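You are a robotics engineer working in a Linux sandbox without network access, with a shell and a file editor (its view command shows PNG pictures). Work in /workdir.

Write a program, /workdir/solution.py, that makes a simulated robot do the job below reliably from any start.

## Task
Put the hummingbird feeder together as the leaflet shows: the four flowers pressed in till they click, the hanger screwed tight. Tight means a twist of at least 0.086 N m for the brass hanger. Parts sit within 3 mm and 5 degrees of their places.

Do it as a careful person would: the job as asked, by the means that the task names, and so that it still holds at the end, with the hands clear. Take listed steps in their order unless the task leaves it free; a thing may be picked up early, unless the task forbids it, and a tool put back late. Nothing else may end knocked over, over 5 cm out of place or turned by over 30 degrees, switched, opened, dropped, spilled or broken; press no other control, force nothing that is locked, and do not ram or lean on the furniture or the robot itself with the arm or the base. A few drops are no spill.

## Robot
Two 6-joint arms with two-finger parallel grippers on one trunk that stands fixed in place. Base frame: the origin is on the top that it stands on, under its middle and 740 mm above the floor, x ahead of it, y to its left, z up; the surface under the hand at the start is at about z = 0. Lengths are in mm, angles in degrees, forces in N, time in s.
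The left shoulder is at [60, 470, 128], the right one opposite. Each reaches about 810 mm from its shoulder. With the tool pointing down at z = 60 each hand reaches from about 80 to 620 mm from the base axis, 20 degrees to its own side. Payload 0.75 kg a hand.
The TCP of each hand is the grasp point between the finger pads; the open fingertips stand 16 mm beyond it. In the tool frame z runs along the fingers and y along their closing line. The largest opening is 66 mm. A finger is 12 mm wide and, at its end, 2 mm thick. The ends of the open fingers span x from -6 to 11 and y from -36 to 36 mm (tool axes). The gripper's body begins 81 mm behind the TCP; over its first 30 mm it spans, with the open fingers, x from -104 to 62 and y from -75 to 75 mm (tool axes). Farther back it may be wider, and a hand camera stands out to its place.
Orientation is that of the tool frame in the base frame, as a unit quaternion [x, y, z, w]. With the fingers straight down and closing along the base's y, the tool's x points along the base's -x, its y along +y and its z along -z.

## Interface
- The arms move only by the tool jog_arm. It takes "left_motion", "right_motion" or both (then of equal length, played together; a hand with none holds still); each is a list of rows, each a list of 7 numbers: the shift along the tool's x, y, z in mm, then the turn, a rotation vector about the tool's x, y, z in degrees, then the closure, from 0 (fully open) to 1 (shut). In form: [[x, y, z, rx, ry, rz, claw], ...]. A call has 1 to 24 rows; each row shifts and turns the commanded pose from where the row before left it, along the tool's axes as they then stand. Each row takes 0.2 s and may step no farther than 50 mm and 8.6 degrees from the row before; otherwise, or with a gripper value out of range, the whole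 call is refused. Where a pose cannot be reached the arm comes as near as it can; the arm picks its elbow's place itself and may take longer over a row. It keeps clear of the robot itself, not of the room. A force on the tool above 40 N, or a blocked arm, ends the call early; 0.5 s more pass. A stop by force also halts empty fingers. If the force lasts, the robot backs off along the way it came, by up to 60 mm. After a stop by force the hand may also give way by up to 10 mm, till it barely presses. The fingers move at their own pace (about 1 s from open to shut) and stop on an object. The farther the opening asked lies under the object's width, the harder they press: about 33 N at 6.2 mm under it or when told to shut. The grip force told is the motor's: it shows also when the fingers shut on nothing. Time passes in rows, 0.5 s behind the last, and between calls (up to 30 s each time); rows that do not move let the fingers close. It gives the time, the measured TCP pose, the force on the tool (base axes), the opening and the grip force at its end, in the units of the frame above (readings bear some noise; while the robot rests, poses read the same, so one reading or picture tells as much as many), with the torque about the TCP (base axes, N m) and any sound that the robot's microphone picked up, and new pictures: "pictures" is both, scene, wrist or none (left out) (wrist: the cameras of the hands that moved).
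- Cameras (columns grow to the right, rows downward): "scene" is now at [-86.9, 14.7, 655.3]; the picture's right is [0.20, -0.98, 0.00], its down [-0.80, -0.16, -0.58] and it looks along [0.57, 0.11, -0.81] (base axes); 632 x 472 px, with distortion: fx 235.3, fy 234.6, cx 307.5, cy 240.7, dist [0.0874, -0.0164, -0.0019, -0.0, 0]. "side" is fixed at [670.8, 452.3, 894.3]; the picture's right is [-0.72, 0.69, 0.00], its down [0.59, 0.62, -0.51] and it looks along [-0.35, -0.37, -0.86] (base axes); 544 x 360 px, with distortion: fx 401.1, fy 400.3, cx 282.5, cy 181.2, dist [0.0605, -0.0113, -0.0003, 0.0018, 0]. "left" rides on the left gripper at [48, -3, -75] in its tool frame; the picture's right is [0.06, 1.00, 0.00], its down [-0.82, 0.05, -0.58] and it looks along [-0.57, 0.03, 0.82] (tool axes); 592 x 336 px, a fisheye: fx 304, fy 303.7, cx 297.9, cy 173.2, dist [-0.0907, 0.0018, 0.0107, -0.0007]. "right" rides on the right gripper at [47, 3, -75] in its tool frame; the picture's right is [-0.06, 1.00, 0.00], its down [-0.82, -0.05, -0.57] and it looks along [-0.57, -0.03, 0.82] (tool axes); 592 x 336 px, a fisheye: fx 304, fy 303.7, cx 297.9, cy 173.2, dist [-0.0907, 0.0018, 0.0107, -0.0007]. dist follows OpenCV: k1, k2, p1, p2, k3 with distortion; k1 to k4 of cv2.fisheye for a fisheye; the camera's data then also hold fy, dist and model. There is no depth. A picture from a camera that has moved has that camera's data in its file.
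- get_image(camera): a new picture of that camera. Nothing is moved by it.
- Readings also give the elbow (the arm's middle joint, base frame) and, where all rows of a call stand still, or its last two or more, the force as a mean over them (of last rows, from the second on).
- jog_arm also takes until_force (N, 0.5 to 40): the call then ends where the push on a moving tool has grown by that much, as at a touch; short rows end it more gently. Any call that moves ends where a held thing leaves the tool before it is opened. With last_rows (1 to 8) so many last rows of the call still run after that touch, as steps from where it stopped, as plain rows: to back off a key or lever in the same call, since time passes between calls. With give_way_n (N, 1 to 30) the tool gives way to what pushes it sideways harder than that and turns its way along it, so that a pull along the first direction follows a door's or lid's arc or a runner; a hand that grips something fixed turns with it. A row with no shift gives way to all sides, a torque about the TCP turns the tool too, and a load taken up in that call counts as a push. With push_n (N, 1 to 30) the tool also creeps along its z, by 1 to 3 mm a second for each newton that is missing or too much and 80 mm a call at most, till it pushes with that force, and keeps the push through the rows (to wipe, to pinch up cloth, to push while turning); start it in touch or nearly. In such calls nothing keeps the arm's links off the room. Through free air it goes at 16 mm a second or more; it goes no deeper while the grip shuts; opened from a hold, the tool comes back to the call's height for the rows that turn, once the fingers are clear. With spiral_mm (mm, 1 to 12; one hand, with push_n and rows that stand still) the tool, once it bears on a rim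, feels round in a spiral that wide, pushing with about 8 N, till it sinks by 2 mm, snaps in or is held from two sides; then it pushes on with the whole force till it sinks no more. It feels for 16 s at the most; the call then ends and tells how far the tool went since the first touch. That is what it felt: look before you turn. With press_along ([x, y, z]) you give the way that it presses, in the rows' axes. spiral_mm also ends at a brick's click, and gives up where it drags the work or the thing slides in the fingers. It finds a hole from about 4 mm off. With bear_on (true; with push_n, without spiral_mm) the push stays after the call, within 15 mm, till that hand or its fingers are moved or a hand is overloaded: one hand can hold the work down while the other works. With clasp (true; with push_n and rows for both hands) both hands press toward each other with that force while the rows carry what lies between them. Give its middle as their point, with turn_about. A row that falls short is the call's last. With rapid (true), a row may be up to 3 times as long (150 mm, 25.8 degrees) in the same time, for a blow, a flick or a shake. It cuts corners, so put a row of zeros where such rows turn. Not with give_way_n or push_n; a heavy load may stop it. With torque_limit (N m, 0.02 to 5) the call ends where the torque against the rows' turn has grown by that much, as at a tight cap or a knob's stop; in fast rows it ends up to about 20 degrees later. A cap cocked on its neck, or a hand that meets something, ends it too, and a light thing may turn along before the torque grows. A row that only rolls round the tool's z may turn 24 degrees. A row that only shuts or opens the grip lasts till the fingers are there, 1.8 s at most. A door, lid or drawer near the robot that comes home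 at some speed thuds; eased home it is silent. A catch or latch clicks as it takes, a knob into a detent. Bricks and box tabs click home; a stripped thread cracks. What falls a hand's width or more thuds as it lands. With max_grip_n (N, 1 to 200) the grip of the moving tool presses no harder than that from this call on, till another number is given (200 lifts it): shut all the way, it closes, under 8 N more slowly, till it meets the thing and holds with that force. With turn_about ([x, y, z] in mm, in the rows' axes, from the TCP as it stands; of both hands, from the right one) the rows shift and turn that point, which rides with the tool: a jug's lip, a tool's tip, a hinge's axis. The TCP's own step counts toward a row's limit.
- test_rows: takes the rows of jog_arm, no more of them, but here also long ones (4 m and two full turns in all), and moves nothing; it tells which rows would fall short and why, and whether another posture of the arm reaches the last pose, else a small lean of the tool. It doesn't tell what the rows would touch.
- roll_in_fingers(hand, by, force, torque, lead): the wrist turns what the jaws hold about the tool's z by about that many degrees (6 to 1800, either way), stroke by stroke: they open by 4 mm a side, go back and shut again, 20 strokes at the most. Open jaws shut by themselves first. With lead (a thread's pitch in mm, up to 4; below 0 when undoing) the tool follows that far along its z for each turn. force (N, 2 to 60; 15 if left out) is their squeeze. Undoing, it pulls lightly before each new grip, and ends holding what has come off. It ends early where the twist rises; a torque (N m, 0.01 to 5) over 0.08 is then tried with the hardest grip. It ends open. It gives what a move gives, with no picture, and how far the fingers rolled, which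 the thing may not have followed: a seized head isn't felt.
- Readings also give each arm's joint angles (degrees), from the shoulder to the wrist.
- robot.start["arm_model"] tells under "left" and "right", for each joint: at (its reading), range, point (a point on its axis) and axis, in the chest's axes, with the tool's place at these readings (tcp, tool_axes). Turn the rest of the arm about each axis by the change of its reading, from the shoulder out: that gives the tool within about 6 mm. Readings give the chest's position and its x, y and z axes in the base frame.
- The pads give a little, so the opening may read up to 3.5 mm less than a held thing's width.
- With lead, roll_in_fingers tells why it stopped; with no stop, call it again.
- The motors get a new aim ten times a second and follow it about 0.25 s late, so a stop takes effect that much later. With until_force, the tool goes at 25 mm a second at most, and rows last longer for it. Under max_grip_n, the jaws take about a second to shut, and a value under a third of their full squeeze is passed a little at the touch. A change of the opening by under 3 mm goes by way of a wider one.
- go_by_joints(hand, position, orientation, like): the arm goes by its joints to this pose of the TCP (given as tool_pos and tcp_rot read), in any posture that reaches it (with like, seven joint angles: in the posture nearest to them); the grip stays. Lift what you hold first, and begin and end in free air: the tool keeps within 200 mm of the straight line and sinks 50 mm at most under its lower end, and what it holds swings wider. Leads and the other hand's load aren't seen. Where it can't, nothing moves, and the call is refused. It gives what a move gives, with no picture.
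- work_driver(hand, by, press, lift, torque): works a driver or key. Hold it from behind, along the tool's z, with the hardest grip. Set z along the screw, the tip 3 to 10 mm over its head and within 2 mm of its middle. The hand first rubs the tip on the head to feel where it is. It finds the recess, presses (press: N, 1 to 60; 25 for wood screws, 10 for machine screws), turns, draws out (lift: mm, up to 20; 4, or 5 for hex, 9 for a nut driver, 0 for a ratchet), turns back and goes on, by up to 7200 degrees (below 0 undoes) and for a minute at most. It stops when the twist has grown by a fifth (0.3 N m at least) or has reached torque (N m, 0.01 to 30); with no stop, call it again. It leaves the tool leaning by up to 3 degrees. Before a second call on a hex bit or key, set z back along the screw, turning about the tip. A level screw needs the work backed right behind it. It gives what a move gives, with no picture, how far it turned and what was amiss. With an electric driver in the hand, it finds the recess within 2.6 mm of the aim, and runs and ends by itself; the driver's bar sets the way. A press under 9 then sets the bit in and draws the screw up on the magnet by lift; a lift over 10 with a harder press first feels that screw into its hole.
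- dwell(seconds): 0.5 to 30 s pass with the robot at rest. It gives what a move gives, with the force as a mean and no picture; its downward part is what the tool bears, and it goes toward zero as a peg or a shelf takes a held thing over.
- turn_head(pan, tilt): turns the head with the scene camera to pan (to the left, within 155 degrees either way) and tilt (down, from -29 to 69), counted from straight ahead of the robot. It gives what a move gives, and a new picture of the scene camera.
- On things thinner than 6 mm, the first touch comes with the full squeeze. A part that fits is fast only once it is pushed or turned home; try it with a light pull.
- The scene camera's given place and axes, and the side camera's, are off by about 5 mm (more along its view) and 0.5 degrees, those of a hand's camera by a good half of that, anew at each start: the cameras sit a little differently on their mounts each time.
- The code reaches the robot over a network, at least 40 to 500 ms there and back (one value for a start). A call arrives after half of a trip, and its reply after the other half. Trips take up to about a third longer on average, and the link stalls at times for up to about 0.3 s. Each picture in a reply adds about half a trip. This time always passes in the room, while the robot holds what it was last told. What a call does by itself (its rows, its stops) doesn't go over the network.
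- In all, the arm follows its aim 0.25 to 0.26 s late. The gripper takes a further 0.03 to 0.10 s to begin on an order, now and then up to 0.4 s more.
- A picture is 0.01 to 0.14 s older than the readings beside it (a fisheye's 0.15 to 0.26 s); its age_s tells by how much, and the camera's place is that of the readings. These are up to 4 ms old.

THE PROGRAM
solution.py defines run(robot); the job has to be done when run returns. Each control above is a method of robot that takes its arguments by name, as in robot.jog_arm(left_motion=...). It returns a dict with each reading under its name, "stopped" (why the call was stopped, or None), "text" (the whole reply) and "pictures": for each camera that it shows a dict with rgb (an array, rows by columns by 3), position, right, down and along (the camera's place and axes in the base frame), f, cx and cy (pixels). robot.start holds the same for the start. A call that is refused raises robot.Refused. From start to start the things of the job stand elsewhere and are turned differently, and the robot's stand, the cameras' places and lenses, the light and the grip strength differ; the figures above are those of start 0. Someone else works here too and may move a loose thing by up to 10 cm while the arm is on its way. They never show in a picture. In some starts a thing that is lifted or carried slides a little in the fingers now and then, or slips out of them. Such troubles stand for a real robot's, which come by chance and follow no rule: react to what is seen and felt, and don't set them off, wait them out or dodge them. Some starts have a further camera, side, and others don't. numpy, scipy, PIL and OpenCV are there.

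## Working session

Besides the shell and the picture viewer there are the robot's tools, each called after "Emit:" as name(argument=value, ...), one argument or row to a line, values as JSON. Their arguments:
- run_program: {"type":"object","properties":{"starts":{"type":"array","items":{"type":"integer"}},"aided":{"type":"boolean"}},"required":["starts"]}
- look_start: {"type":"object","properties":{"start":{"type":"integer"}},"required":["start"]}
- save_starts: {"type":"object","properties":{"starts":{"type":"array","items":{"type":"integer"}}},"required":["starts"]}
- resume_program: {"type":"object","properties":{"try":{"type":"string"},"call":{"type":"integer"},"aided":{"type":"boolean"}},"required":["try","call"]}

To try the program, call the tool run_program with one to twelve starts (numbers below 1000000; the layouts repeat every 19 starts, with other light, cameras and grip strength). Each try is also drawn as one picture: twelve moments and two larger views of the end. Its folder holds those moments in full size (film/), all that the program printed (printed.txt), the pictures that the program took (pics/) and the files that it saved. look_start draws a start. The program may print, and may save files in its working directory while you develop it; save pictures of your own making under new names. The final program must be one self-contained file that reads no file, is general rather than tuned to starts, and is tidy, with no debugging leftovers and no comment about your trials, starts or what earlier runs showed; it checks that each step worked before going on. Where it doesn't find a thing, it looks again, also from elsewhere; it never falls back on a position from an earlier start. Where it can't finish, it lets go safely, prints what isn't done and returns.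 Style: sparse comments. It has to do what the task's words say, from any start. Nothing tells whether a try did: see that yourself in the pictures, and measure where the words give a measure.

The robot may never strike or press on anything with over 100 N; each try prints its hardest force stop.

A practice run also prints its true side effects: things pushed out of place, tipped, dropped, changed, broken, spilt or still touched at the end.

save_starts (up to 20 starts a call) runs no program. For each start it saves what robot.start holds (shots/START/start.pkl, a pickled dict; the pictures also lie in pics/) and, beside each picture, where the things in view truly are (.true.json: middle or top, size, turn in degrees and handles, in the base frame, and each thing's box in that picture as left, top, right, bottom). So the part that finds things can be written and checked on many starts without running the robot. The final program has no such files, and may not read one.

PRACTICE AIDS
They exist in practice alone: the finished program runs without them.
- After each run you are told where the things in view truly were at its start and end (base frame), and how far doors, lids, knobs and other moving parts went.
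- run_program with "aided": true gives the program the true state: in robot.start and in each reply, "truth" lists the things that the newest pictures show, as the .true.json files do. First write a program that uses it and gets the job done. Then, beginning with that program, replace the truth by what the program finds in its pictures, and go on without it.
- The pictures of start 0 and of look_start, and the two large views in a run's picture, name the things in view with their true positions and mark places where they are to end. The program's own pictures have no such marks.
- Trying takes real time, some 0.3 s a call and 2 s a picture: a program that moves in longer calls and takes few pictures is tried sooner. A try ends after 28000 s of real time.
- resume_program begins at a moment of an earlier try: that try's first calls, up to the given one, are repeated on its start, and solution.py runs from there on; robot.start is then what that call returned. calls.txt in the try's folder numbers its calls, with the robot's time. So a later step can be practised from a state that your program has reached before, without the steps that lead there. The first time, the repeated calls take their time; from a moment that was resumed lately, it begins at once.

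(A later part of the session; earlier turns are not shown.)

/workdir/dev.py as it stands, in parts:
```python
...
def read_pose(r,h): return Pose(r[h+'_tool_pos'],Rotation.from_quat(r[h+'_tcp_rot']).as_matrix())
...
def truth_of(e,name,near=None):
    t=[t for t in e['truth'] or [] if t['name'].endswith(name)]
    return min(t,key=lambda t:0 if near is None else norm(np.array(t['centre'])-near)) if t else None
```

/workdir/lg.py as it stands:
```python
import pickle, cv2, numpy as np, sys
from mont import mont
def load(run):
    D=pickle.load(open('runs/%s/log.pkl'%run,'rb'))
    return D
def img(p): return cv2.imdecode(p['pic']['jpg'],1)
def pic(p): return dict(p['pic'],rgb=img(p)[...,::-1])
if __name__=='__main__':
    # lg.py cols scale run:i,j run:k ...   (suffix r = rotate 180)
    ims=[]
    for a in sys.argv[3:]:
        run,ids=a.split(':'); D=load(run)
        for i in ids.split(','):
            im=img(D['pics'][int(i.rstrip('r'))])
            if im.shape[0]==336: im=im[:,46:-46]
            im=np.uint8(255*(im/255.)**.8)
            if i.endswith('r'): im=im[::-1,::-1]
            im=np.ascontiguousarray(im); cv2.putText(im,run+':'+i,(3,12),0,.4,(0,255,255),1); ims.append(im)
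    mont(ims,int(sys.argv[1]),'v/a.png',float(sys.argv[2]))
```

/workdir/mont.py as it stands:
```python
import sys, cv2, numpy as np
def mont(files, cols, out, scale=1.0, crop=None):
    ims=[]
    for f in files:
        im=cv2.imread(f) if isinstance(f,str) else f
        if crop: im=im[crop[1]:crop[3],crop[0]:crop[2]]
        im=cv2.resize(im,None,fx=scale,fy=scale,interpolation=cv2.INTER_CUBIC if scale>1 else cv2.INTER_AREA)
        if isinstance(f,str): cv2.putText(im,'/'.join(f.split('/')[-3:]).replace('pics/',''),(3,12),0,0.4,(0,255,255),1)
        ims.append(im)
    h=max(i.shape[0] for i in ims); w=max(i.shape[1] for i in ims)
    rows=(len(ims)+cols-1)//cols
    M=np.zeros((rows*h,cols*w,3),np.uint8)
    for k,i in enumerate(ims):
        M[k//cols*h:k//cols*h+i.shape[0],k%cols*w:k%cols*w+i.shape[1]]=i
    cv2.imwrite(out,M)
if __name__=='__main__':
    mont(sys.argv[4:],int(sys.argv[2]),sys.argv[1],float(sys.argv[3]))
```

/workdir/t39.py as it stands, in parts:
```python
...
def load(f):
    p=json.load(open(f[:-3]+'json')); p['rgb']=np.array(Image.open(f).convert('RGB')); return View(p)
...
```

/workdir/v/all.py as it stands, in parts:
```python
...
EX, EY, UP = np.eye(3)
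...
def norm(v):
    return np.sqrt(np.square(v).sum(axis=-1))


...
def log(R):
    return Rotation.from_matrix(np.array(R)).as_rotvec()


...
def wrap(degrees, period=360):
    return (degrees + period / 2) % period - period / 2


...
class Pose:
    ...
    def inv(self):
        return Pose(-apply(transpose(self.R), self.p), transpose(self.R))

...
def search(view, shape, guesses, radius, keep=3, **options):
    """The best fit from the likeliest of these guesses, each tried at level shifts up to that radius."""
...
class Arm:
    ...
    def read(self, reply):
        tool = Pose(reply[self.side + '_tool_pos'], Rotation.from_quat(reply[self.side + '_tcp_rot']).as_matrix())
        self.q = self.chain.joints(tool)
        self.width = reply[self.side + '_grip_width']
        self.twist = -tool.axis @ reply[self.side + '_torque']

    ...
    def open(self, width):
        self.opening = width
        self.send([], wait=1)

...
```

```bash
cd /workdir; sed -n 396,432p runs/019_start3019/notes.txt | cut -c1-260 | grep -v "locate ->"; echo ------; sed -n 200,238p runs/019_start3022/notes.txt | cut -c1-260 | grep -v "locate ->"; grep -l "pop" runs/*/notes.txt
```

```text
[232 389s p98]      check_hold -> p97 flower fit<212.1 3.2 38.3 y73 t0.6> 0.90/69 in hand <3.2 3.9 25.6 y137 t171.6> w 25.10
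[232 389s p98]     measure -> flower<212.9 2.9 37.4 y73 t0.8> cover<259.9 -9.4 19.6 y-15 t0.0> rel <-48.6 -0.5 17.8 y88 t0.8> (true [213.   3.  48.] 19.00 0 (36.00 60.00) err [0.2 0.6 1.7]) (true [259.  -9.  34.] -105.00 0 (20.00 48.00) err [ 0.9 -0.4 -0. ])
[235 394s p98]     nudge -> right [1.1 1.3 0. ] [-0.1 -1.   0.2]
[237 394s p100]      check_hold -> p99 flower fit<213.4 4.0 37.9 y73 t1.0> 0.88/69 in hand <2.6 4.2 26.1 y137 t170.7> w 25.10
[237 394s p100]     measure -> flower<214.0 3.7 37.2 y73 t0.9> cover<259.9 -9.6 19.6 y-15 t0.0> rel <-47.8 0.7 17.6 y89 t0.9> (true [213.   4.  48.] 19.00 1 (36.00 61.00) err [1.3 0.3 1.6]) (true [259.  -9.  34.] -105.00 0 (20.00 48.00) err [ 0.9 -0.6 -0. ])
[238 398s p100]    dip -> right 11.74 [-1.6 -1.3 -9.9] F [ 0.  -2.7  1. ]
[240 398s p102]     check_hold -> p101 flower fit<211.7 2.5 28.6 y72 t0.5> 0.95/72 in hand <2.8 3.9 25.5 y138 t171.5> w 25.10
[240 398s p102]    measure -> flower<212.6 2.2 27.9 y72 t0.8> cover<259.7 -9.8 19.6 y-15 t0.0> rel <-48.7 -0.3 8.3 y87 t0.8> (true [212.   2.  38.] 19.00 1 (26.00 51.00) err [0.8 1.  2.2]) (true [259. -10.  34.] -105.00 0 (20.00 48.00) err [ 0.7  0.2 -0. ])
[241 401s p102]    >> heard: snap
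[241 401s p102]   line -> right <215.4 4.0 48.6 y-150 t171.7> err [-0.6  0.6  2.8  0.1 -0.1  0.1] F [2.  9.4 1.4]
[242 402s p102]   press -> right 9 <215.0 4.6 51.2 y-151 t172.3> F [-0.6 -4.6  5.2] 2
[242 402s p102]   let_go right
[243 404s p102]    press -> right 2 <214.9 4.4 51.2 y-151 t172.3> F [ 0.1 -2.   1.2] 2
[244 405s p102]     >> heard: pop
[244 405s p102]    open -> right 46 45.50
[245 408s p102]    line -> right <215.8 9.2 97.3 y-151 t172.4> err [ 1.6  0.3  2.9  0.1  0.1 -0.1] F [ 1.1 -1.9 -2.7]
[245 408s p102]   accept right flower<213.4 2.3 23.0 y73 t0.2>
[247 408s p104]    measure -> flower<211.5 9.7 25.0 y68 t0.6> cover<257.2 -4.3 19.6 y-17 t0.0> rel <-47.8 0.4 5.4 y84 t0.6> (true [210.  10.  36.] 14.00 0 (24.00 49.00) err [1.8 0.5 1.3]) (true [256.  -3.  34.] -107.00 0 (20.00 48.00) err [ 1.2 -1.3 -0. ])
[247 408s p104] advance flower
[247 408s p104]  survey flower
[248 412s p104]   travel -> left <300.1 469.9 228.1 y180 t180.0> err [-0.9  0.5  0.3  0.1 -0.4  0.4] [  0.5 -23.1 113.1  -0.6  90.7   0.7]
[249 417s p104]   travel -> right <300.1 -470.1 228.1 y180 t180.0> err [-0.3 -0.5 -0.9  0.   0.4 -0.2] [  1.4 -21.9 112.3  -2.9  89.3   0.5]
[250 419s p105]  basin_spot -> [230.   0.   0.] 0.00 0.73
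[250 419s p105]  plan -> 1 (grip22 0) <303.0 -18.1 23.0 y0 t0.0> <305.9 -17.3 52.5 y-165 t180.0> True
------
[119 182s p49]     measure -> flower<262.0 23.7 42.0 y12 t1.8> cover<214.0 18.7 19.6 y2 t0.0> rel <48.1 3.4 22.4 y10 t1.8> (true [256.  23.  53.] -43.00 1 (41.00 66.00) err [6.8 0.5 1.3]) (true [207.  20.  34.] -178.00 0 (20.00 48.00) err [ 7.  -1.3 -0. ])
[120 185s p49]     line -> right <264.1 21.5 62.7 y-150 t176.1> err [-0.9 -0.8  1.2 -0.2  0.1 -0.1] F [-4.  -9.6 -0.7]
[122 185s p51]      check_hold -> p50 flower fit<261.4 20.5 37.7 y12 t2.0> 0.79/57 in hand <0.7 -0.8 26.2 y-162 t177.8> w 24.50
[122 185s p51]     measure -> flower<261.1 20.5 38.2 y11 t1.2> cover<214.0 18.6 19.6 y2 t0.0> rel <47.1 0.2 18.6 y9 t1.2> (true [256.  20.  49.] -43.00 2 (37.00 62.00) err [5.9 0.5 1.5]) (true [207.  20.  34.] -178.00 0 (20.00 48.00) err [ 7.  -1.4 -0. ])
[125 190s p51]     nudge -> right [1.3 0.8 0. ] [ 0.1  2.2 -0.5]
[126 192s p51]    dip -> right 12.16 [ -1.2  -2.4 -10.4] F [-1.9 -6.5  0.9]
[128 192s p53]     check_hold -> p52 flower fit<260.8 19.5 28.6 y11 t2.8> 0.97/71 in hand <2.2 -1.5 24.5 y-161 t176.4> w 24.50
[128 192s p53]    measure -> flower<260.8 20.0 28.1 y11 t3.3> cover<213.5 18.4 19.6 y1 t0.0> rel <47.3 0.5 8.5 y10 t3.3> (true [256.  21.  39.] -43.00 3 (26.00 52.00) err [ 5.7 -0.1  1.4]) (true [207.  20.  34.] -178.00 0 (20.00 48.00) err [ 6.5 -1.6 -0. ])
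[129 194s p53]   line -> right <263.5 19.8 47.0 y-150 t175.5> err [-0.9  0.6  3.6  0.6 -0.2  0. ] F [3.4 9.6 0.8]
[130 196s p53]   press -> right 9 <262.7 20.2 50.4 y-150 t175.2> F [-0.5  1.1  7.2] 0
[131 197s p53]   press -> right 12 <262.7 20.3 50.3 y-149 t175.5> F [0.  0.  9.5] 0
[132 199s p53]   press -> right 15 <262.5 20.3 50.3 y-149 t175.8> F [ 0.8  5.9 12. ] 0
[133 200s p53]    >> heard: snap
[133 200s p53]   press -> right 18 <262.4 20.3 50.2 y-149 t176.1> F [ 0.4  2.  12.7] 1
[133 200s p53]   let_go right
[134 202s p53]     >> heard: pop
[134 202s p53]    press -> right 2 <261.8 19.9 50.1 y-149 t176.3> F [-1.1 -1.2  1.6] 1
[135 203s p53]    open -> right 46 46.10
[136 206s p53]    line -> right <260.9 18.1 95.8 y-149 t176.0> err [ 0.9  0.5 -0.6  0.  -0.1 -0. ] F [ 0.4  1.6 -2.9]
[136 206s p53]   accept right flower<261.4 19.5 23.0 y11 t0.7>
[138 206s p55]    measure -> flower<264.3 14.8 25.5 y10 t1.6> cover<217.0 12.7 19.6 y1 t0.0> rel <47.3 1.2 5.9 y9 t1.6> (true [258.  14.  36.] -44.00 0 (24.00 49.00) err [6.6 0.8 1.9]) (true [210.  13.  34.] -180.00 0 (20.00 48.00) err [ 7.  -0.3 -0. ])
[138 206s p55] advance flower
[138 206s p55]  survey flower
[139 210s p55]   travel -> left <300.0 469.8 227.9 y180 t180.0> err [ 0.3 -0.6  1.4 -0.3 -0.1 -0.2] [ -0.7 -22.2 112.3   1.9  91.7  -1.7]
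[140 214s p55]   travel -> right <300.0 -470.2 227.9 y180 t180.0> err [-0.6  0.8 -2.4 -0.2 -0.2 -0. ] [  0.  -22.5 113.2   0.2  91.5  -1.4]
[141 216s p56]  basin_spot -> [210.  20.   0.] 15.74 2.80
runs/014_start103/notes.txt
runs/014_start116/notes.txt
runs/014_start118/notes.txt
runs/019_start3019/notes.txt
runs/019_start3022/notes.txt
```

```bash
cd /workdir; for r in 014_start103 014_start116 014_start118; do n=$(grep -n "pop" runs/$r/notes.txt | cut -d: -f1); for k in $n; do echo "== $r"; sed -n "$((k-12)),$((k+9))p" runs/$r/notes.txt | cut -c1-250 | grep -v "locate ->"; done; done; grep -l -i "pop" runs/*/calls.txt runs/*/printed.txt 2>/dev/null | head
```

```text
== 014_start103
[497 731s p208]     measure -> flower<202.5 74.2 37.4 y31 t1.9> cover<181.8 32.2 19.6 y-26 t0.0> rel <0.4 46.8 17.8 y57 t1.9> (true [200.  77.  50.] -95.00 2 (37.00 63.00) err [ 3.5 -2.5 -0.3]) (true [179.  34.  48.] -116.00 2 (31.00 65.00) err [  2.
[498 734s p208]    dip -> left 11.93 [ -2.9   0.8 -10.4] F [-0.6  0.3  1.5]
[500 734s p210]     check_hold -> p209 flower fit<201.7 74.8 30.1 y31 t3.4> 0.93/78 in hand <3.5 -0.6 28.8 y75 t177.4> w 26.80
[500 734s p210]    measure -> flower<202.0 75.8 27.6 y31 t3.1> cover<181.0 32.4 19.6 y-26 t0.0> rel <0.1 48.1 8.0 y56 t3.1> (true [199.  78.  39.] -95.00 3 (26.00 52.00) err [ 4.1 -2.3  0.9]) (true [178.  35.  37.] -116.00 2 (19.00 56.00) err [ 3.  -
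[501 737s p210]    >> heard: pop
[501 737s p210]   line -> left <202.0 72.2 53.4 y106 t177.7> err [-0.8 -0.4  2.5 -0.5  0.1 -0.1] F [ 3.  -6.6 -0.7]
[502 738s p210]    >> heard: snap
[502 738s p210]   press -> left 9 <199.5 72.3 55.3 y106 t177.7> F [ 0.7 -1.   1.8] popsnap
[502 738s p210]   let_go left
[503 740s p210]    press -> left 2 <199.3 72.2 55.2 y106 t177.8> F [ 2.7 -2.4 -0.1] popsnap
[504 741s p210]    open -> left 46 46.50
[505 744s p210]    line -> left <198.3 73.7 100.1 y106 t177.6> err [-1.8 -0.2  0.3 -0.3  0.1  0.1] F [ 0.   0.3 -3.8]
[505 744s p210]   accept left flower<201.8 75.6 23.0 y31 t0.8> cover<181.0 32.4 19.6 y-26 t0.0> <-0.0 47.9 3.4 y23 t0.0> 2.50
== 014_start103
[497 731s p208]     measure -> flower<202.5 74.2 37.4 y31 t1.9> cover<181.8 32.2 19.6 y-26 t0.0> rel <0.4 46.8 17.8 y57 t1.9> (true [200.  77.  50.] -95.00 2 (37.00 63.00) err [ 3.5 -2.5 -0.3]) (true [179.  34.  48.] -116.00 2 (31.00 65.00) err [  2.
[498 734s p208]    dip -> left 11.93 [ -2.9   0.8 -10.4] F [-0.6  0.3  1.5]
[500 734s p210]     check_hold -> p209 flower fit<201.7 74.8 30.1 y31 t3.4> 0.93/78 in hand <3.5 -0.6 28.8 y75 t177.4> w 26.80
[500 734s p210]    measure -> flower<202.0 75.8 27.6 y31 t3.1> cover<181.0 32.4 19.6 y-26 t0.0> rel <0.1 48.1 8.0 y56 t3.1> (true [199.  78.  39.] -95.00 3 (26.00 52.00) err [ 4.1 -2.3  0.9]) (true [178.  35.  37.] -116.00 2 (19.00 56.00) err [ 3.  -
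[501 737s p210]    >> heard: pop
[501 737s p210]   line -> left <202.0 72.2 53.4 y106 t177.7> err [-0.8 -0.4  2.5 -0.5  0.1 -0.1] F [ 3.  -6.6 -0.7]
[502 738s p210]    >> heard: snap
[502 738s p210]   press -> left 9 <199.5 72.3 55.3 y106 t177.7> F [ 0.7 -1.   1.8] popsnap
[502 738s p210]   let_go left
[503 740s p210]    press -> left 2 <199.3 72.2 55.2 y106 t177.8> F [ 2.7 -2.4 -0.1] popsnap
[504 741s p210]    open -> left 46 46.50
[505 744s p210]    line -> left <198.3 73.7 100.1 y106 t177.6> err [-1.8 -0.2  0.3 -0.3  0.1  0.1] F [ 0.   0.3 -3.8]
[505 744s p210]   accept left flower<201.8 75.6 23.0 y31 t0.8> cover<181.0 32.4 19.6 y-26 t0.0> <-0.0 47.9 3.4 y23 t0.0> 2.50
== 014_start103
[498 734s p208]    dip -> left 11.93 [ -2.9   0.8 -10.4] F [-0.6  0.3  1.5]
[500 734s p210]     check_hold -> p209 flower fit<201.7 74.8 30.1 y31 t3.4> 0.93/78 in hand <3.5 -0.6 28.8 y75 t177.4> w 26.80
[500 734s p210]    measure -> flower<202.0 75.8 27.6 y31 t3.1> cover<181.0 32.4 19.6 y-26 t0.0> rel <0.1 48.1 8.0 y56 t3.1> (true [199.  78.  39.] -95.00 3 (26.00 52.00) err [ 4.1 -2.3  0.9]) (true [178.  35.  37.] -116.00 2 (19.00 56.00) err [ 3.  -
[501 737s p210]    >> heard: pop
[501 737s p210]   line -> left <202.0 72.2 53.4 y106 t177.7> err [-0.8 -0.4  2.5 -0.5  0.1 -0.1] F [ 3.  -6.6 -0.7]
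[502 738s p210]    >> heard: snap
[502 738s p210]   press -> left 9 <199.5 72.3 55.3 y106 t177.7> F [ 0.7 -1.   1.8] popsnap
[502 738s p210]   let_go left
[503 740s p210]    press -> left 2 <199.3 72.2 55.2 y106 t177.8> F [ 2.7 -2.4 -0.1] popsnap
[504 741s p210]    open -> left 46 46.50
[505 744s p210]    line -> left <198.3 73.7 100.1 y106 t177.6> err [-1.8 -0.2  0.3 -0.3  0.1  0.1] F [ 0.   0.3 -3.8]
[505 744s p210]   accept left flower<201.8 75.6 23.0 y31 t0.8> cover<181.0 32.4 19.6 y-26 t0.0> <-0.0 47.9 3.4 y23 t0.0> 2.50
[507 744s p212]    measure -> flower<201.1 75.3 23.4 y30 t1.1> cover<179.9 32.9 19.6 y-27 t0.0> rel <-0.5 47.5 3.8 y58 t1.1> (true [198.  78.  35.] -94.00 0 (23.00 47.00) err [ 3.8 -2.1  0.7]) (true [177.  35.  34.] -116.00 0 (20.00 48.00) err [ 2.9 
[507 744s p212] advance ant guard cup
== 014_start103
[520 770s p217]    open -> left 0 4.90
[520 770s p217]  lift left
[521 772s p217]   line -> left <181.4 28.5 91.3 y107 t179.9> err [-0.2  2.4 -6.5  0.8  0.1 -0. ] F [ 0.2  0.2 -6.1]
[522 772s p218]  check_hold -> p218 basin fit<182.2 35.2 15.1 y62 t0.5> 0.87/192 in hand <3.5 -0.3 70.0 y45 t179.5> w 4.90
[522 772s p218]  plan -> 0 (grip63 0) <220.0 10.0 0.0 y0 t0.0> <220.8 7.1 71.0 y105 t180.0> True
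[522 772s p218]  set_down left <220.0 10.0 0.0 y0 t0.0> <220.8 7.1 71.0 y105 t180.0>
[523 775s p218]   travel -> left <221.0 6.1 89.9 y105 t179.5> err [ 2.3  0.5  2.9 -0.1 -0.2  0.2] [-70.7  29.3  73.7   1.4  78.3   3.5]
[524 775s p219]   check_hold -> p219 basin fit<225.1 10.6 22.4 y59 t0.4> 0.89/160 in hand <3.5 -0.2 70.0 y46 t179.6> w 5.30
[525 777s p219]   line -> left <221.0 6.2 76.0 y105 t179.6> err [-1.5 -1.   0.9 -0.2 -0.   0.1] F [ 0.  -1.9 -0.4]
[526 779s p219]   line -> left <221.0 6.2 68.0 y105 t179.6> err [-1.2 -0.5  3.2 -0.3  0.   0. ] F [ 0.1 -2.3  6.9]
[526 779s p219]   forget basin<218.8 9.2 0.0 y60 t0.0>
[526 779s p219]   let_go left
[527 781s p219]    press -> left 2 <219.7 6.1 71.4 y105 t179.7> F [ 0.4 -1.   0.1] popsnap
[528 782s p219]    open -> left 30 30.50
[529 785s p219]    line -> left <219.7 5.9 116.4 y105 t179.7> err [ 0.5  1.4 -2.5  0.3  0.1  0.1] F [ 0.4  0.4 -3.7]
[529 785s p219] advance ant guard cup
[529 785s p219]  survey ant guard cup
[530 789s p219]   travel -> left <300.1 470.0 228.0 y180 t180.0> err [-1.1 -1.1  3.5  0.2 -0.3 -0.1] [ -0.4 -23.1 112.5   1.1  91.5  -0.7]
[531 791s p220]   inspect [204.  12.  12.] (basin)
[532 795s p220]    travel -> left <163.8 151.7 148.1 y107 t155.0> err [-0.4 -0.4 -0.4  0.2  0.1 -0.2] [-71.7 -17.1 127.3   0.2  46.2   1. ]
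[533 795s p221]    recognise -> [222.   6.  12.] (p221 basin fit<220.5 9.3 1.1 y-0 t0.1> 0.92/211)
[533 795s p221]     solve -> 5.08
== 014_start116
[301 428s p118]  plan -> 0 (grip22 0) <189.0 46.9 23.0 y0 t0.0> <189.0 43.9 52.5 y90 t180.0> True
[301 428s p118]  grasp left flower<191.3 49.1 23.4 y60 t0.7> grip22 <192.0 46.0 52.9 y105 t180.0>
[302 434s p118]   travel -> left <192.0 46.0 112.9 y105 t180.0> err [-3.3 -2.3  1.7 -0.4 -0.1 -0.2] [-72.   18.6  86.9  -2.6  74.9   1.3]
[304 436s p119]   line -> left <190.7 46.6 78.7 y105 t180.0> err [ 2.7 -0.8  1.5 -0.   0.1  0.5] F [-0.5 -0.5  1.5]
[306 438s p120]   line -> left <190.5 46.7 55.4 y105 t180.0> err [ 0.8 -0.5  1.  -0.1 -0.1  0. ] F [ 0.3 -1.   2.4]
[306 438s p120]   close_on left flower<190.0 49.8 25.9 y60 t0.8> <190.5 46.7 55.4 y105 t180.0>
[308 439s p121]    line -> left <190.6 46.5 54.6 y105 t180.0> err [ 0.1  0.5  0.2 -0.  -0.   0. ] F [ 0.8 -2.5  1.4]
[309 440s p121]    open -> left 0 26.70
[309 440s p121]  lift left
[310 442s p121]    >> heard: pop
[310 442s p121]   line -> left <190.4 47.0 74.1 y105 t179.9> err [-0.4  0.8 -3.7  0.5  0.2  0.1] F [-0.6  0.6 -5. ]
[311 442s p122]  check_hold -> p122 flower fit<191.4 49.9 40.4 y58 t1.0> 0.90/80 in hand <1.0 -0.2 29.8 y47 t178.3> w 26.70
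[311 442s p122]  plan -> 0 (grip22 0) <189.0 46.9 23.0 y0 t0.0> <189.8 44.0 52.5 y105 t180.0> True
[311 442s p122]  mount left <189.0 46.9 23.0 y0 t0.0> <189.8 44.0 52.5 y105 t180.0>
[312 444s p122]   travel -> left <189.5 45.1 79.7 y105 t178.3> err [ 0.4 -0.1  1.1 -0.   0.1 -0. ] [-71.9  21.8  88.7  -2.2  72.    1.1]
[313 449s p122]   travel -> right <237.3 -113.3 138.8 y-74 t145.0> err [ 0.2 -1.4  2.1 -0.1  0.2 -0.1] [ 49.   -2.2 116.9  39.6  51.9 -76.9]
[313 449s p122]   enter left cover<224.4 14.5 19.6 y-42 t0.0> <-47.9 0.0 12.4 y42 t0.0>
[313 449s p122]    line_up left cover<224.4 14.5 19.6 y-42 t0.0> <-47.9 0.0 12.4 y42 t0.0>
[315 449s p124]      check_hold -> p123 flower fit<191.1 48.8 49.9 y58 t1.4> 0.91/80 in hand <1.4 0.1 29.6 y46 t178.9> w 26.70
== 014_start118
[305 448s p126]   line -> left <271.0 37.6 56.1 y58 t180.0> err [ 0.4  0.9  0.2  0.2 -0.   0.1] F [ 0.8 -0.7  2.8]
[305 448s p126]   close_on left flower<272.4 39.9 26.6 y-1 t0.7> <271.0 37.6 56.1 y58 t180.0>
[307 450s p127]    line -> left <271.0 37.5 56.0 y58 t180.0> err [-0.1 -0.1 -0.1 -0.   0.1  0.1] F [ 3.5 -7.5 -1.3]
[308 451s p127]    open -> left 0 26.60
[308 451s p127]  lift left
[309 453s p127]   line -> left <270.3 38.0 76.0 y58 t179.7> err [-1.1  0.6 -4.8  0.8  0.3 -0.1] F [ 0.8  0.4 -5.2]
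[310 453s p128]  check_hold -> p128 flower fit<272.1 40.1 41.7 y-2 t1.1> 0.92/77 in hand <2.7 0.0 29.5 y60 t179.5> w 26.60
[310 453s p128]  plan -> 0 (grip22 0) <267.7 48.8 23.0 y0 t0.0> <267.0 45.9 52.5 y75 t180.0> True
[310 453s p128]  mount left <267.7 48.8 23.0 y0 t0.0> <267.0 45.9 52.5 y75 t180.0>
[311 456s p128]   travel -> left <267.2 46.4 79.5 y75 t179.5> err [ 0.9 -0.1  5.7 -0.9 -0.4 -0. ] [-64.5  25.7  82.1   2.2  71.   37.3]
[312 460s p128]    >> heard: pop
[312 460s p128]   travel -> right <249.6 -143.9 154.4 y-97 t145.0> err [ 1.8 -2.5 -0.9 -0.1 -0.1 -0.4] [ 49.8 -10.7 123.9  27.7  41.7 -52.8]
[312 460s p128]   enter left cover<232.0 16.9 19.6 y42 t0.0> <47.9 0.0 12.4 y-42 t0.0>
[312 460s p128]    line_up left cover<232.0 16.9 19.6 y42 t0.0> <47.9 0.0 12.4 y-42 t0.0>
[314 460s p130]      check_hold -> p129 flower fit<264.5 39.7 54.1 y9 t26.7> 1.00/82 in hand <-7.6 -2.0 26.9 y66 t153.9> w 26.50
[314 460s p130]     measure -> flower<264.7 38.5 52.2 y9 t27.5> cover<230.2 15.2 19.6 y41 t0.0> rel <41.4 -5.0 32.6 y-32 t27.5> (true [264.  45.  62.] -114.00 27 (44.00 79.00) err [ 3.9 -1.3  0.9]) (true [231.  15.  78.] -133.00 48 (-11.00 168.00) er
== 014_start118
[310 453s p128]  mount left <267.7 48.8 23.0 y0 t0.0> <267.0 45.9 52.5 y75 t180.0>
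[311 456s p128]   travel -> left <267.2 46.4 79.5 y75 t179.5> err [ 0.9 -0.1  5.7 -0.9 -0.4 -0. ] [-64.5  25.7  82.1   2.2  71.   37.3]
[312 460s p128]    >> heard: pop
[312 460s p128]   travel -> right <249.6 -143.9 154.4 y-97 t145.0> err [ 1.8 -2.5 -0.9 -0.1 -0.1 -0.4] [ 49.8 -10.7 123.9  27.7  41.7 -52.8]
[312 460s p128]   enter left cover<232.0 16.9 19.6 y42 t0.0> <47.9 0.0 12.4 y-42 t0.0>
[312 460s p128]    line_up left cover<232.0 16.9 19.6 y42 t0.0> <47.9 0.0 12.4 y-42 t0.0>
[314 460s p130]      check_hold -> p129 flower fit<264.5 39.7 54.1 y9 t26.7> 1.00/82 in hand <-7.6 -2.0 26.9 y66 t153.9> w 26.50
[314 460s p130]     measure -> flower<264.7 38.5 52.2 y9 t27.5> cover<230.2 15.2 19.6 y41 t0.0> rel <41.4 -5.0 32.6 y-32 t27.5> (true [264.  45.  62.] -114.00 27 (44.00 79.00) err [ 3.9 -1.3  0.9]) (true [231.  15.  78.] -133.00 48 (-11.00 168.00) er
[315 464s p130]      >> heard: pop
[315 464s p130]     line -> left <264.1 41.4 66.8 y76 t153.2> err [-1.2 -1.6  1.8  0.   0.3 -0.3] F [-2.3 10.2  1. ]
[317 464s p132]      check_hold -> p131 flower fit<265.2 44.7 40.9 y12 t3.2> 0.91/74 in hand <-7.5 -3.2 27.2 y66 t153.9> w 26.50
[317 464s p132]     measure -> flower<265.2 44.6 40.1 y12 t3.2> cover<227.4 -9.5 19.6 y41 t0.0> rel <64.0 16.0 20.5 y-29 t3.2> (true [264.  45.  49.] -115.00 0 (37.00 61.00) err [ 2.4 -0.8  3.3]) (true [227.  -6.  78.] -161.00 45 (7.00 150.00) err [ 
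[318 467s p132]     line -> left <262.0 16.9 65.8 y77 t154.2> err [ 0.7  0.8  0.3 -0.   0.1  0.3] F [-2.6 11.5 -0.2]
[320 467s p134]      check_hold -> p133 flower fit<267.0 20.1 38.7 y12 t3.4> 0.91/73 in hand <-8.2 -2.2 26.7 y66 t152.3> w 26.50
```

```bash
cd /workdir; cat > t43.py <<'E'
# dev: per flower mounting: geometry, forces, feeder displacement over press+release, pop
from dev import *
import re
rows=[]
for d in sorted(sum([glob.glob('runs/%s_start*'%b) for b in sys.argv[1:]],[])):
    try: L=pickle.load(open(d+'/log.pkl','rb'))
    except Exception: continue
    P=L['pics']; log=L['log']
    for i,c in enumerate(log):
        if 'snap' not in str(c.get('r',{}).get('heard')): continue
        h='left' if 'left_motion' in c['args'] else 'right'
        before=[e for e in P if e['n']<=i and e['h']==h][-1]; after=[e for e in P if e['n']>i and e['h']==h][0]
        pop=[j-i for j in range(i,after['n']) if 'pop' in str(log[j].get('r',{}).get('heard'))]
        b0,b1=truth_of(before,'cover'),truth_of(after,'cover')
        if not(b0 and b1): continue
        hand=read_pose(c['r'],h); cen=np.array(b0['centre']); rel=hand.inv()(cen+44*UP)
        f0=truth_of(before,'flower',hand.p); 
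        mv=np.array(b1['centre'])-cen
        npress=sum(1 for j in range(before['n'],i+1) if log[j]['call']=='jog_arm')
        print(d[5:],h[0],'n',npress,'lean %4.0f'%(180-hand.tilt),'rod in hand',rel.round(),'w %.1f'%c['r'][h+'_grip_width'],'ftilt',f0['tilt'],'moved',mv[:2],'in hand',(hand.R.T@mv)[:2].round(),'dyaw',round(wrap(b1['yaw']-b0['yaw'])),'POP%s'%pop if pop else '')
E
python t43.py 014 015 017 019 > v/t43.txt; wc -l v/t43.txt; grep POP v/t43.txt; python - <<'E'
import re,numpy as np
L=open('/workdir/v/t43.txt').read().splitlines()
m=[np.hypot(*map(float,re.search(r'moved \[(.*?)\]',l)[1].split())) for l in L]
print(np.histogram(m,[0,1.5,2.5,4,6,8,12,50]))
for l,x in zip(L,m):
    if x>4: print(l)
E
```

```text
162 v/t43.txt
019_start3019 r n 1 lean   10 rod in hand [-30. -46. -20.] w 25.1 ftilt 1 moved [-3.  7.] in hand [-1.  7.] dyaw -2 POP[3]
019_start3022 r n 5 lean    3 rod in hand [ 42.  37. -29.] w 24.5 ftilt 3 moved [ 3. -7.] in hand [ 1. -8.] dyaw -2 POP[1]
(array([126,  19,  12,   1,   2,   2,   0]), array([ 0. ,  1.5,  2.5,  4. ,  6. ,  8. , 12. , 50. ]))
014_start118 r n 1 lean   10 rod in hand [ 58.   0. -30.] w 25.3 ftilt 4 moved [ 2. 11.] in hand [-8.  8.] dyaw -1 
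017_start207 l n 1 lean   36 rod in hand [-14.  43. -21.] w 26.2 ftilt 1 moved [-2.  9.] in hand [2. 9.] dyaw 0 
019_start3017 l n 1 lean   42 rod in hand [ 39. -36.   7.] w 26.4 ftilt 2 moved [0. 5.] in hand [-3.  3.] dyaw 0 
019_start3019 r n 1 lean   10 rod in hand [-30. -46. -20.] w 25.1 ftilt 1 moved [-3.  7.] in hand [-1.  7.] dyaw -2 POP[3]
019_start3022 r n 5 lean    3 rod in hand [ 42.  37. -29.] w 24.5 ftilt 3 moved [ 3. -7.] in hand [ 1. -8.] dyaw -2 POP[1]
```

```bash
cd /workdir; cat > t44.py <<'E'
# dev: per flower mount: in-hand depth history, fingertip clearance, presses, outcome
import re,sys,glob,numpy as np,pickle,collections
out=[]; H=collections.Counter()
for d in sorted(sum([glob.glob('runs/%s_start*'%b) for b in sys.argv[1:]],[])):
    try:
        for c in pickle.load(open(d+'/log.pkl','rb'))['log']:
            h=c.get('r',{}).get('heard')
            if h: H[c['call'],repr(h)]+=1
    except Exception as e: pass
    cur=None
    for l in open(d+'/notes.txt'):
        if re.search(r'close_on \w+ flower',l): cur=dict(d=d[5:],z=[],press=[],ev='',up=re.search(r' t([\d.]+)>',l)[1],mount=False); 
        if cur is None: continue
        m=re.search(r'check_hold -> \w+ flower .* in hand <(\S+) (\S+) (\S+) y\S+ t(\S+)> w (\S+)',l)
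        if m: cur['z'].append([float(x) for x in m.groups()])
        if ' mount ' in l: cur['mount']=True; out.append(cur)
        m=re.search(r'press -> \w+ (\d+)',l)
        if m and int(m[1])>2: cur['press'].append(int(m[1]))
        if 'heard' in l: cur['ev']+=l.split('heard: ')[1].strip()+' '
        if 'SETBACK' in l: cur['ev']+='SETBACK'; cur=None
        elif ' advance ' in l: cur=None
print(H)
for c in out:
    x,y,z,t,w=c['z'][-1]; lean=np.radians(180-t); # finger tip corner height above the flower's origin
    ax=-np.array([x-3,y,z-8]); ax/=np.linalg.norm(ax)
    c['depth']=np.linalg.norm([x-3,y,z-8]); c['tip']=min((np.array([tx,ty,16])-[x,y,z])@ax for tx in(-1.2,8.7) for ty in (-w/2-1.8,w/2+1.8))-9.1
for c in sorted(out,key=lambda c:c['tip'])[:40]:
    print(c['d'],'stance',c['up'],'z',[q[2] for q in c['z']],'last',c['z'][-1],'tip %.1f'%c['tip'],c['press'],c['ev'])
print(len(out)); print([(c['d'],round(c['tip'],1),c['press'],c['ev']) for c in out if c['ev']!='snap '])
E
python t44.py 015 017 019
```

```text
Counter({('jog_arm', "'snap'"): 144, ('jog_arm', "'pop'"): 2})
019_start3016 stance 0.3 z [21.5, 21.5, 21.8, 21.6] last [2.2, 1.1, 21.6, 159.7, 24.1] tip -4.8 [9, 12, 15, 18] SETBACK
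017_start204 stance 0.5 z [24.7, 24.4, 24.2, 24.3, 24.1] last [9.2, -1.8, 24.1, 155.2, 25.7] tip -2.7 [9, 12, 15, 18] SETBACK
017_start198 stance 1.3 z [24.6, 24.5, 24.7, 24.6, 24.3] last [5.5, -1.0, 24.3, 174.0, 24.1] tip -2.2 [9, 12, 15, 18] snap 
019_start3019 stance 1.5 z [28.2, 25.9, 26.2, 25.6, 26.1, 25.5] last [2.8, 3.9, 25.5, 171.5, 25.1] tip -2.1 [9] snap pop 
019_start3022 stance 1.6 z [25.9, 26.6, 26.4, 24.6, 26.3, 26.2, 24.5] last [2.2, -1.5, 24.5, 176.4, 24.5] tip -1.9 [9, 12, 15, 18] snap pop 
017_start196 stance 1.3 z [26.3, 26.0, 25.0, 26.4, 25.1] last [3.5, -1.7, 25.1, 176.3, 25.0] tip -1.4 [] snap 
015_start105 stance 74.2 z [28.1, 23.6, 24.6, 24.4, 24.4] last [-4.8, -1.9, 24.4, 141.5, 26.4] tip -1.4 [] snap 
015_start135 stance 1.1 z [26.8, 25.3, 25.8, 25.1] last [5.4, -0.7, 25.1, 174.7, 24.3] tip -1.1 [] snap 
015_start100 stance 1.6 z [26.8, 26.6, 26.1, 26.2, 26.0] last [3.6, -2.5, 26.0, 174.5, 25.8] tip -1.0 [] snap 
015_start135 stance 0.4 z [26.9, 26.5, 26.7, 26.9, 26.3, 26.8, 26.1] last [4.4, -2.2, 26.1, 175.3, 25.6] tip -0.9 [] snap 
019_start3022 stance 1.0 z [27.1, 25.8, 25.1, 25.8, 24.6] last [3.4, 0.3, 24.6, 179.2, 24.3] tip -0.9 [9] snap 
019_start3023 stance 1.4 z [27.0, 26.2, 26.4, 26.1, 26.4, 26.3] last [4.5, 2.4, 26.3, 173.4, 25.5] tip -0.8 [9] snap 
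017_start191 stance 0.5 z [26.0, 25.0, 23.9, 25.2, 26.2, 25.8, 25.0] last [-0.6, -0.4, 25.0, 173.1, 25.4] tip -0.7 [] snap 
019_start3014 stance 0.5 z [27.3, 26.4, 26.1, 26.1, 26.0] last [2.0, 1.6, 26.0, 175.7, 25.1] tip -0.5 [9] snap 
017_start193 stance 1.2 z [26.5, 25.4, 25.5, 25.2] last [1.2, 0.3, 25.2, 179.4, 24.7] tip -0.4 [] snap 
017_start207 stance 1.2 z [26.2, 25.6, 25.6, 25.6, 25.1] last [2.9, 0.5, 25.1, 178.4, 24.6] tip -0.4 [] snap 
017_start206 stance 1.2 z [26.3, 26.1, 26.5, 25.7] last [3.9, 0.9, 25.7, 175.5, 24.9] tip -0.3 [] snap 
015_start114 stance 0.8 z [26.5, 26.4, 25.5, 25.5, 25.2] last [4.3, 0.0, 25.2, 179.0, 24.8] tip -0.3 [] snap 
015_start108 stance 74.9 z [23.7, 21.4, 21.5, 20.8, 21.8, 21.0, 19.9] last [-10.3, -0.0, 19.9, 135.0, 26.4] tip 0.3 [] snap 
017_start198 stance 1.0 z [26.8, 26.8, 26.1, 26.4, 26.1] last [1.8, -0.5, 26.1, 178.4, 24.6] tip 0.4 [] snap 
019_start3019 stance 0.4 z [26.9, 26.6, 26.4, 26.2] last [3.6, -0.6, 26.2, 177.9, 25.3] tip 0.5 [9] snap 
015_start105 stance 0.6 z [29.1, 27.7, 26.5, 27.7, 26.7] last [4.1, -0.5, 26.7, 178.3, 26.7] tip 0.9 [] snap 
017_start207 stance 75.1 z [24.9, 24.3, 24.3, 23.5] last [15.8, 0.3, 23.5, 143.0, 26.2] tip 1.0 [] snap 
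017_start191 stance 74.3 z [26.9, 25.6, 25.7, 25.5, 25.3, 25.6, 25.4, 24.5] last [-7.2, 0.3, 24.5, 147.2, 26.6] tip 1.1 [] snap 
015_start135 stance 74.7 z [23.3, 21.9, 21.9, 21.3] last [-10.5, 0.2, 21.3, 137.2, 26.3] tip 1.1 [9] snap 
017_start198 stance 0.4 z [27.2, 26.1, 26.3, 26.5] last [10.1, 0.1, 26.5, 159.9, 26.4] tip 1.1 [9] snap 
019_start3017 stance 75.0 z [25.0, 22.9, 21.8, 22.1, 22.7, 22.6, 22.6] last [-10.2, 0.8, 22.6, 138.7, 26.4] tip 1.2 [9] snap 
015_start105 stance 0.3 z [28.7, 28.8, 28.1, 27.2, 26.9] last [4.2, -0.2, 26.9, 177.6, 26.4] tip 1.3 [] snap 
017_start200 stance 2.1 z [28.3, 27.8, 28.1, 28.5, 27.5] last [6.0, -0.7, 27.5, 174.8, 26.6] tip 1.3 [] snap 
019_start3016 stance 1.8 z [27.9, 27.5, 27.6, 27.2] last [4.9, 0.4, 27.2, 175.3, 26.8] tip 1.4 [9] snap 
015_start113 stance 1.0 z [28.7, 27.5, 27.7, 27.0] last [-0.4, -0.1, 27.0, 166.5, 26.5] tip 1.5 [] snap 
019_start3024 stance 1.0 z [28.2, 27.4, 27.9, 27.9, 27.1] last [3.7, -0.3, 27.1, 178.7, 26.3] tip 1.6 [9] snap 
019_start3014 stance 1.4 z [29.4, 28.6, 28.5, 27.3] last [3.7, -0.5, 27.3, 179.1, 26.4] tip 1.6 [9] snap 
015_start110 stance 72.6 z [24.5, 22.1, 22.2, 22.3] last [-10.5, -0.3, 22.3, 139.7, 26.3] tip 1.6 [] snap 
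017_start192 stance 1.5 z [28.9, 27.9, 27.4, 27.5, 27.6] last [3.7, 0.9, 27.6, 177.9, 26.9] tip 1.6 [] snap 
019_start3024 stance 1.5 z [29.1, 28.3, 28.1, 28.1, 28.0] last [-0.7, -1.3, 28.0, 166.6, 26.7] tip 1.7 [9] snap 
015_start111 stance 1.0 z [28.5, 27.7, 27.7, 27.1] last [3.4, -0.1, 27.1, 178.9, 26.7] tip 1.8 [] snap 
015_start107 stance 1.0 z [29.4, 28.3, 28.7, 27.8, 27.6] last [4.8, 0.3, 27.6, 179.4, 26.6] tip 1.9 [9] snap 
015_start107 stance 1.6 z [27.6, 27.4, 27.4, 27.3, 27.1] last [2.4, 0.0, 27.1, 179.8, 26.4] tip 1.9 [9] snap 
017_start191 stance 1.2 z [28.7, 28.9, 28.8, 28.4, 28.9, 28.4, 27.6] last [3.6, -0.6, 27.6, 178.3, 26.4] tip 1.9 [] snap 
144
[('017_start204', np.float64(-2.7), [9, 12, 15, 18], 'SETBACK'), ('019_start3016', np.float64(-4.8), [9, 12, 15, 18], 'SETBACK'), ('019_start3019', np.float64(-2.1), [9], 'snap pop '), ('019_start3022', np.float64(-1.9), [9, 12, 15, 18], 'snap pop ')]
```

```bash
cd /workdir; cat > t45.py <<'E'
# dev: flower grasps: expected depth at closing against the depth seen afterwards
import re,sys,glob,numpy as np
from dev import *
R=[]
for d in sorted(sum([glob.glob('runs/%s_start*'%b) for b in sys.argv[1:]],[])):
    cur=None; hand=None
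    for l in open(d+'/notes.txt'):
        m=re.search(r'line -> \w+ <(\S+) (\S+) (\S+) y\S+ t(\S+)> err \[([^]]*)\]',l)
        if m: hand=[float(x) for x in m.groups()[:4]]+[float(x) for x in m[5].split()]
        m=re.search(r'close_on (\w+) flower<(\S+) (\S+) (\S+) y\S+ t([\d.]+)>',l)
        if m: cur=dict(d=d[5:],p=np.array(m.groups()[1:4],float),t=float(m[5]),hand=hand)
        m=re.search(r'check_hold -> \w+ flower .* in hand <(\S+) (\S+) (\S+) y\S+ t(\S+)> w (\S+)',l)
        if m and cur:
            x,y,z,t,w=map(float,m.groups()); h=cur['hand']
            if cur['t']<10: R.append((cur['d'],cur['p'][2],h[2]+h[6]-cur['p'][2],180-h[3],np.hypot(x-3,z-8)+8,180-t,w,cur['p'][:2]))
            cur=None
for r in sorted(R,key=lambda r:r[4]): print('%s flower z %5.1f hand above %5.1f lean %3.0f -> depth %5.1f tilt %3.0f w %.1f'%r[:7],r[7])
E
python t45.py 015 017 019 | awk 'NR<=32 || NR%4==0'
```

```text
019_start3016 flower z   1.6 hand above  21.6 lean  20 -> depth  21.5 tilt  20 w 24.1 [549.3 -38.3]
017_start198 flower z   1.8 hand above  28.9 lean   5 -> depth  24.7 tilt   5 w 24.3 [387.9   7.7]
017_start204 flower z   1.5 hand above  27.1 lean  25 -> depth  25.8 tilt  26 w 26.0 [549.1 -38.4]
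019_start3022 flower z   1.3 hand above  29.1 lean   0 -> depth  25.9 tilt   4 w 24.5 [ 248.  -184.5]
017_start207 flower z   1.5 hand above  29.3 lean   0 -> depth  26.2 tilt   1 w 24.6 [ 483.5 -358.2]
017_start196 flower z   1.5 hand above  29.3 lean   0 -> depth  26.3 tilt   5 w 25.2 [ 482.6 -361.3]
017_start206 flower z  -3.5 hand above  29.2 lean   5 -> depth  26.3 tilt   5 w 25.0 [ 501.9 -112.6]
017_start191 flower z   2.9 hand above  28.5 lean   5 -> depth  26.5 tilt   8 w 25.4 [ 486.2 -272.4]
015_start114 flower z   0.3 hand above  29.4 lean   0 -> depth  26.5 tilt   1 w 24.9 [ 488.4 -235.9]
017_start193 flower z   0.5 hand above  30.0 lean   0 -> depth  26.6 tilt   2 w 24.6 [248.   30.3]
015_start100 flower z   1.3 hand above  29.4 lean   0 -> depth  26.8 tilt   5 w 25.9 [ 463.9 -354.2]
015_start135 flower z   0.3 hand above  29.2 lean   5 -> depth  26.9 tilt   5 w 24.3 [ 498.3 -118.4]
017_start198 flower z   1.8 hand above  29.4 lean   0 -> depth  26.9 tilt   1 w 24.6 [ 364.6 -385.5]
019_start3019 flower z   0.4 hand above  30.2 lean   0 -> depth  26.9 tilt   2 w 25.3 [298.6  -4.6]
015_start135 flower z   1.4 hand above  28.7 lean   0 -> depth  26.9 tilt   3 w 25.7 [214.5 -93.5]
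019_start3023 flower z   0.9 hand above  30.3 lean   5 -> depth  27.0 tilt   7 w 25.5 [ 497.6 -118.4]
019_start3022 flower z   2.2 hand above  29.4 lean   0 -> depth  27.1 tilt   0 w 24.3 [ 485.7 -271.9]
019_start3014 flower z   2.3 hand above  29.3 lean   0 -> depth  27.3 tilt   3 w 26.0 [ 423.5 -196.1]
015_start107 flower z   4.0 hand above  29.6 lean   0 -> depth  27.6 tilt   1 w 26.4 [355.7   4.2]
019_start3016 flower z   2.3 hand above  28.2 lean   5 -> depth  28.0 tilt   5 w 26.8 [ 519.1 -116.8]
019_start3024 flower z   1.4 hand above  29.3 lean   0 -> depth  28.2 tilt   1 w 26.3 [ 174.4 -215.5]
019_start3019 flower z   1.3 hand above  28.8 lean   0 -> depth  28.2 tilt   1 w 26.5 [ 427.  -168.9]
019_start3016 flower z   2.2 hand above  28.9 lean   0 -> depth  28.3 tilt   1 w 26.4 [ 474.2 -293.5]
017_start198 flower z   1.8 hand above  30.2 lean  20 -> depth  28.4 tilt  21 w 26.4 [528.4 -32.1]
015_start137 flower z   1.0 hand above  28.9 lean   0 -> depth  28.4 tilt   1 w 26.2 [ 176.9 -214.8]
015_start114 flower z   0.3 hand above  29.1 lean   0 -> depth  28.5 tilt   1 w 26.2 [ 230.8 -267.2]
015_start111 flower z  -0.3 hand above  28.7 lean   0 -> depth  28.5 tilt   0 w 26.7 [111.8 -93.2]
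019_start3021 flower z   1.6 hand above  28.4 lean   0 -> depth  28.5 tilt   1 w 26.5 [259.3   8.7]
015_start110 flower z   1.5 hand above  28.8 lean   0 -> depth  28.5 tilt   3 w 26.5 [300.6 -52.9]
017_start200 flower z   3.0 hand above  30.2 lean   5 -> depth  28.5 tilt   6 w 26.6 [278.7 -38.2]
015_start104 flower z   1.4 hand above  28.7 lean   0 -> depth  28.5 tilt   0 w 26.7 [ 150.2 -229.1]
017_start201 flower z   2.3 hand above  28.9 lean   0 -> depth  28.6 tilt   1 w 26.5 [ 172.9 -169.9]
017_start198 flower z   4.1 hand above  29.0 lean   0 -> depth  28.7 tilt   0 w 26.5 [128.2 -65.6]
017_start201 flower z   1.7 hand above  30.2 lean   0 -> depth  28.8 tilt   1 w 26.7 [349.3 -29.5]
019_start3014 flower z   0.9 hand above  29.2 lean   5 -> depth  28.9 tilt   6 w 26.7 [ 137.7 -304.4]
017_start203 flower z   1.8 hand above  29.3 lean   0 -> depth  29.0 tilt   1 w 26.9 [ 254.7 -238.3]
017_start196 flower z   1.2 hand above  28.2 lean   0 -> depth  29.0 tilt   1 w 26.7 [ 264.2 -196.4]
015_start137 flower z   1.0 hand above  29.2 lean   0 -> depth  29.1 tilt   2 w 26.7 [ 203.1 -161.3]
017_start207 flower z   2.3 hand above  29.4 lean   0 -> depth  29.1 tilt   2 w 26.6 [129.5 -27.9]
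015_start102 flower z   2.2 hand above  29.2 lean   5 -> depth  29.2 tilt   4 w 26.4 [384.7  -1.3]
015_start107 flower z   1.1 hand above  29.8 lean   5 -> depth  29.2 tilt   6 w 26.3 [ 137.4 -303.4]
017_start204 flower z   2.2 hand above  29.9 lean  10 -> depth  29.3 tilt  10 w 26.5 [ 529.8 -271.6]
017_start201 flower z   1.4 hand above  30.0 lean   0 -> depth  29.3 tilt   1 w 26.7 [261.5  -9.2]
015_start107 flower z   1.7 hand above  29.7 lean   0 -> depth  29.4 tilt   1 w 26.6 [ 423.3 -194.6]
015_start111 flower z  -1.0 hand above  29.6 lean   0 -> depth  29.5 tilt   0 w 26.5 [ 522.3 -313.5]
017_start194 flower z   3.4 hand above  30.1 lean   0 -> depth  29.6 tilt   1 w 27.1 [ 459.  -150.3]
019_start3020 flower z   1.3 hand above  30.2 lean   0 -> depth  29.6 tilt   0 w 26.0 [ 292.2 -523.4]
015_start107 flower z   1.4 hand above  29.4 lean   0 -> depth  29.7 tilt   1 w 26.7 [ 304.9 -190.3]
017_start200 flower z  -0.9 hand above  30.0 lean   0 -> depth  29.9 tilt   2 w 26.6 [ 464.  -220.3]
019_start3023 flower z   1.3 hand above  29.5 lean   0 -> depth  29.9 tilt   1 w 27.1 [ 256.  -342.5]
015_start105 flower z  -0.1 hand above  29.1 lean  15 -> depth  30.0 tilt  17 w 26.7 [488.7 -28. ]
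019_start3025 flower z   3.8 hand above  30.1 lean   0 -> depth  30.2 tilt   2 w 26.9 [ 457.6 -149. ]
017_start193 flower z   1.3 hand above  30.7 lean  15 -> depth  30.4 tilt  14 w 26.7 [479.  -50.3]
019_start3020 flower z   0.6 hand above  29.8 lean   0 -> depth  30.5 tilt   2 w 26.6 [ 129.5 -327.1]
015_start108 flower z   2.0 hand above  29.2 lean  15 -> depth  31.0 tilt  15 w 27.1 [540.   76.4]
```

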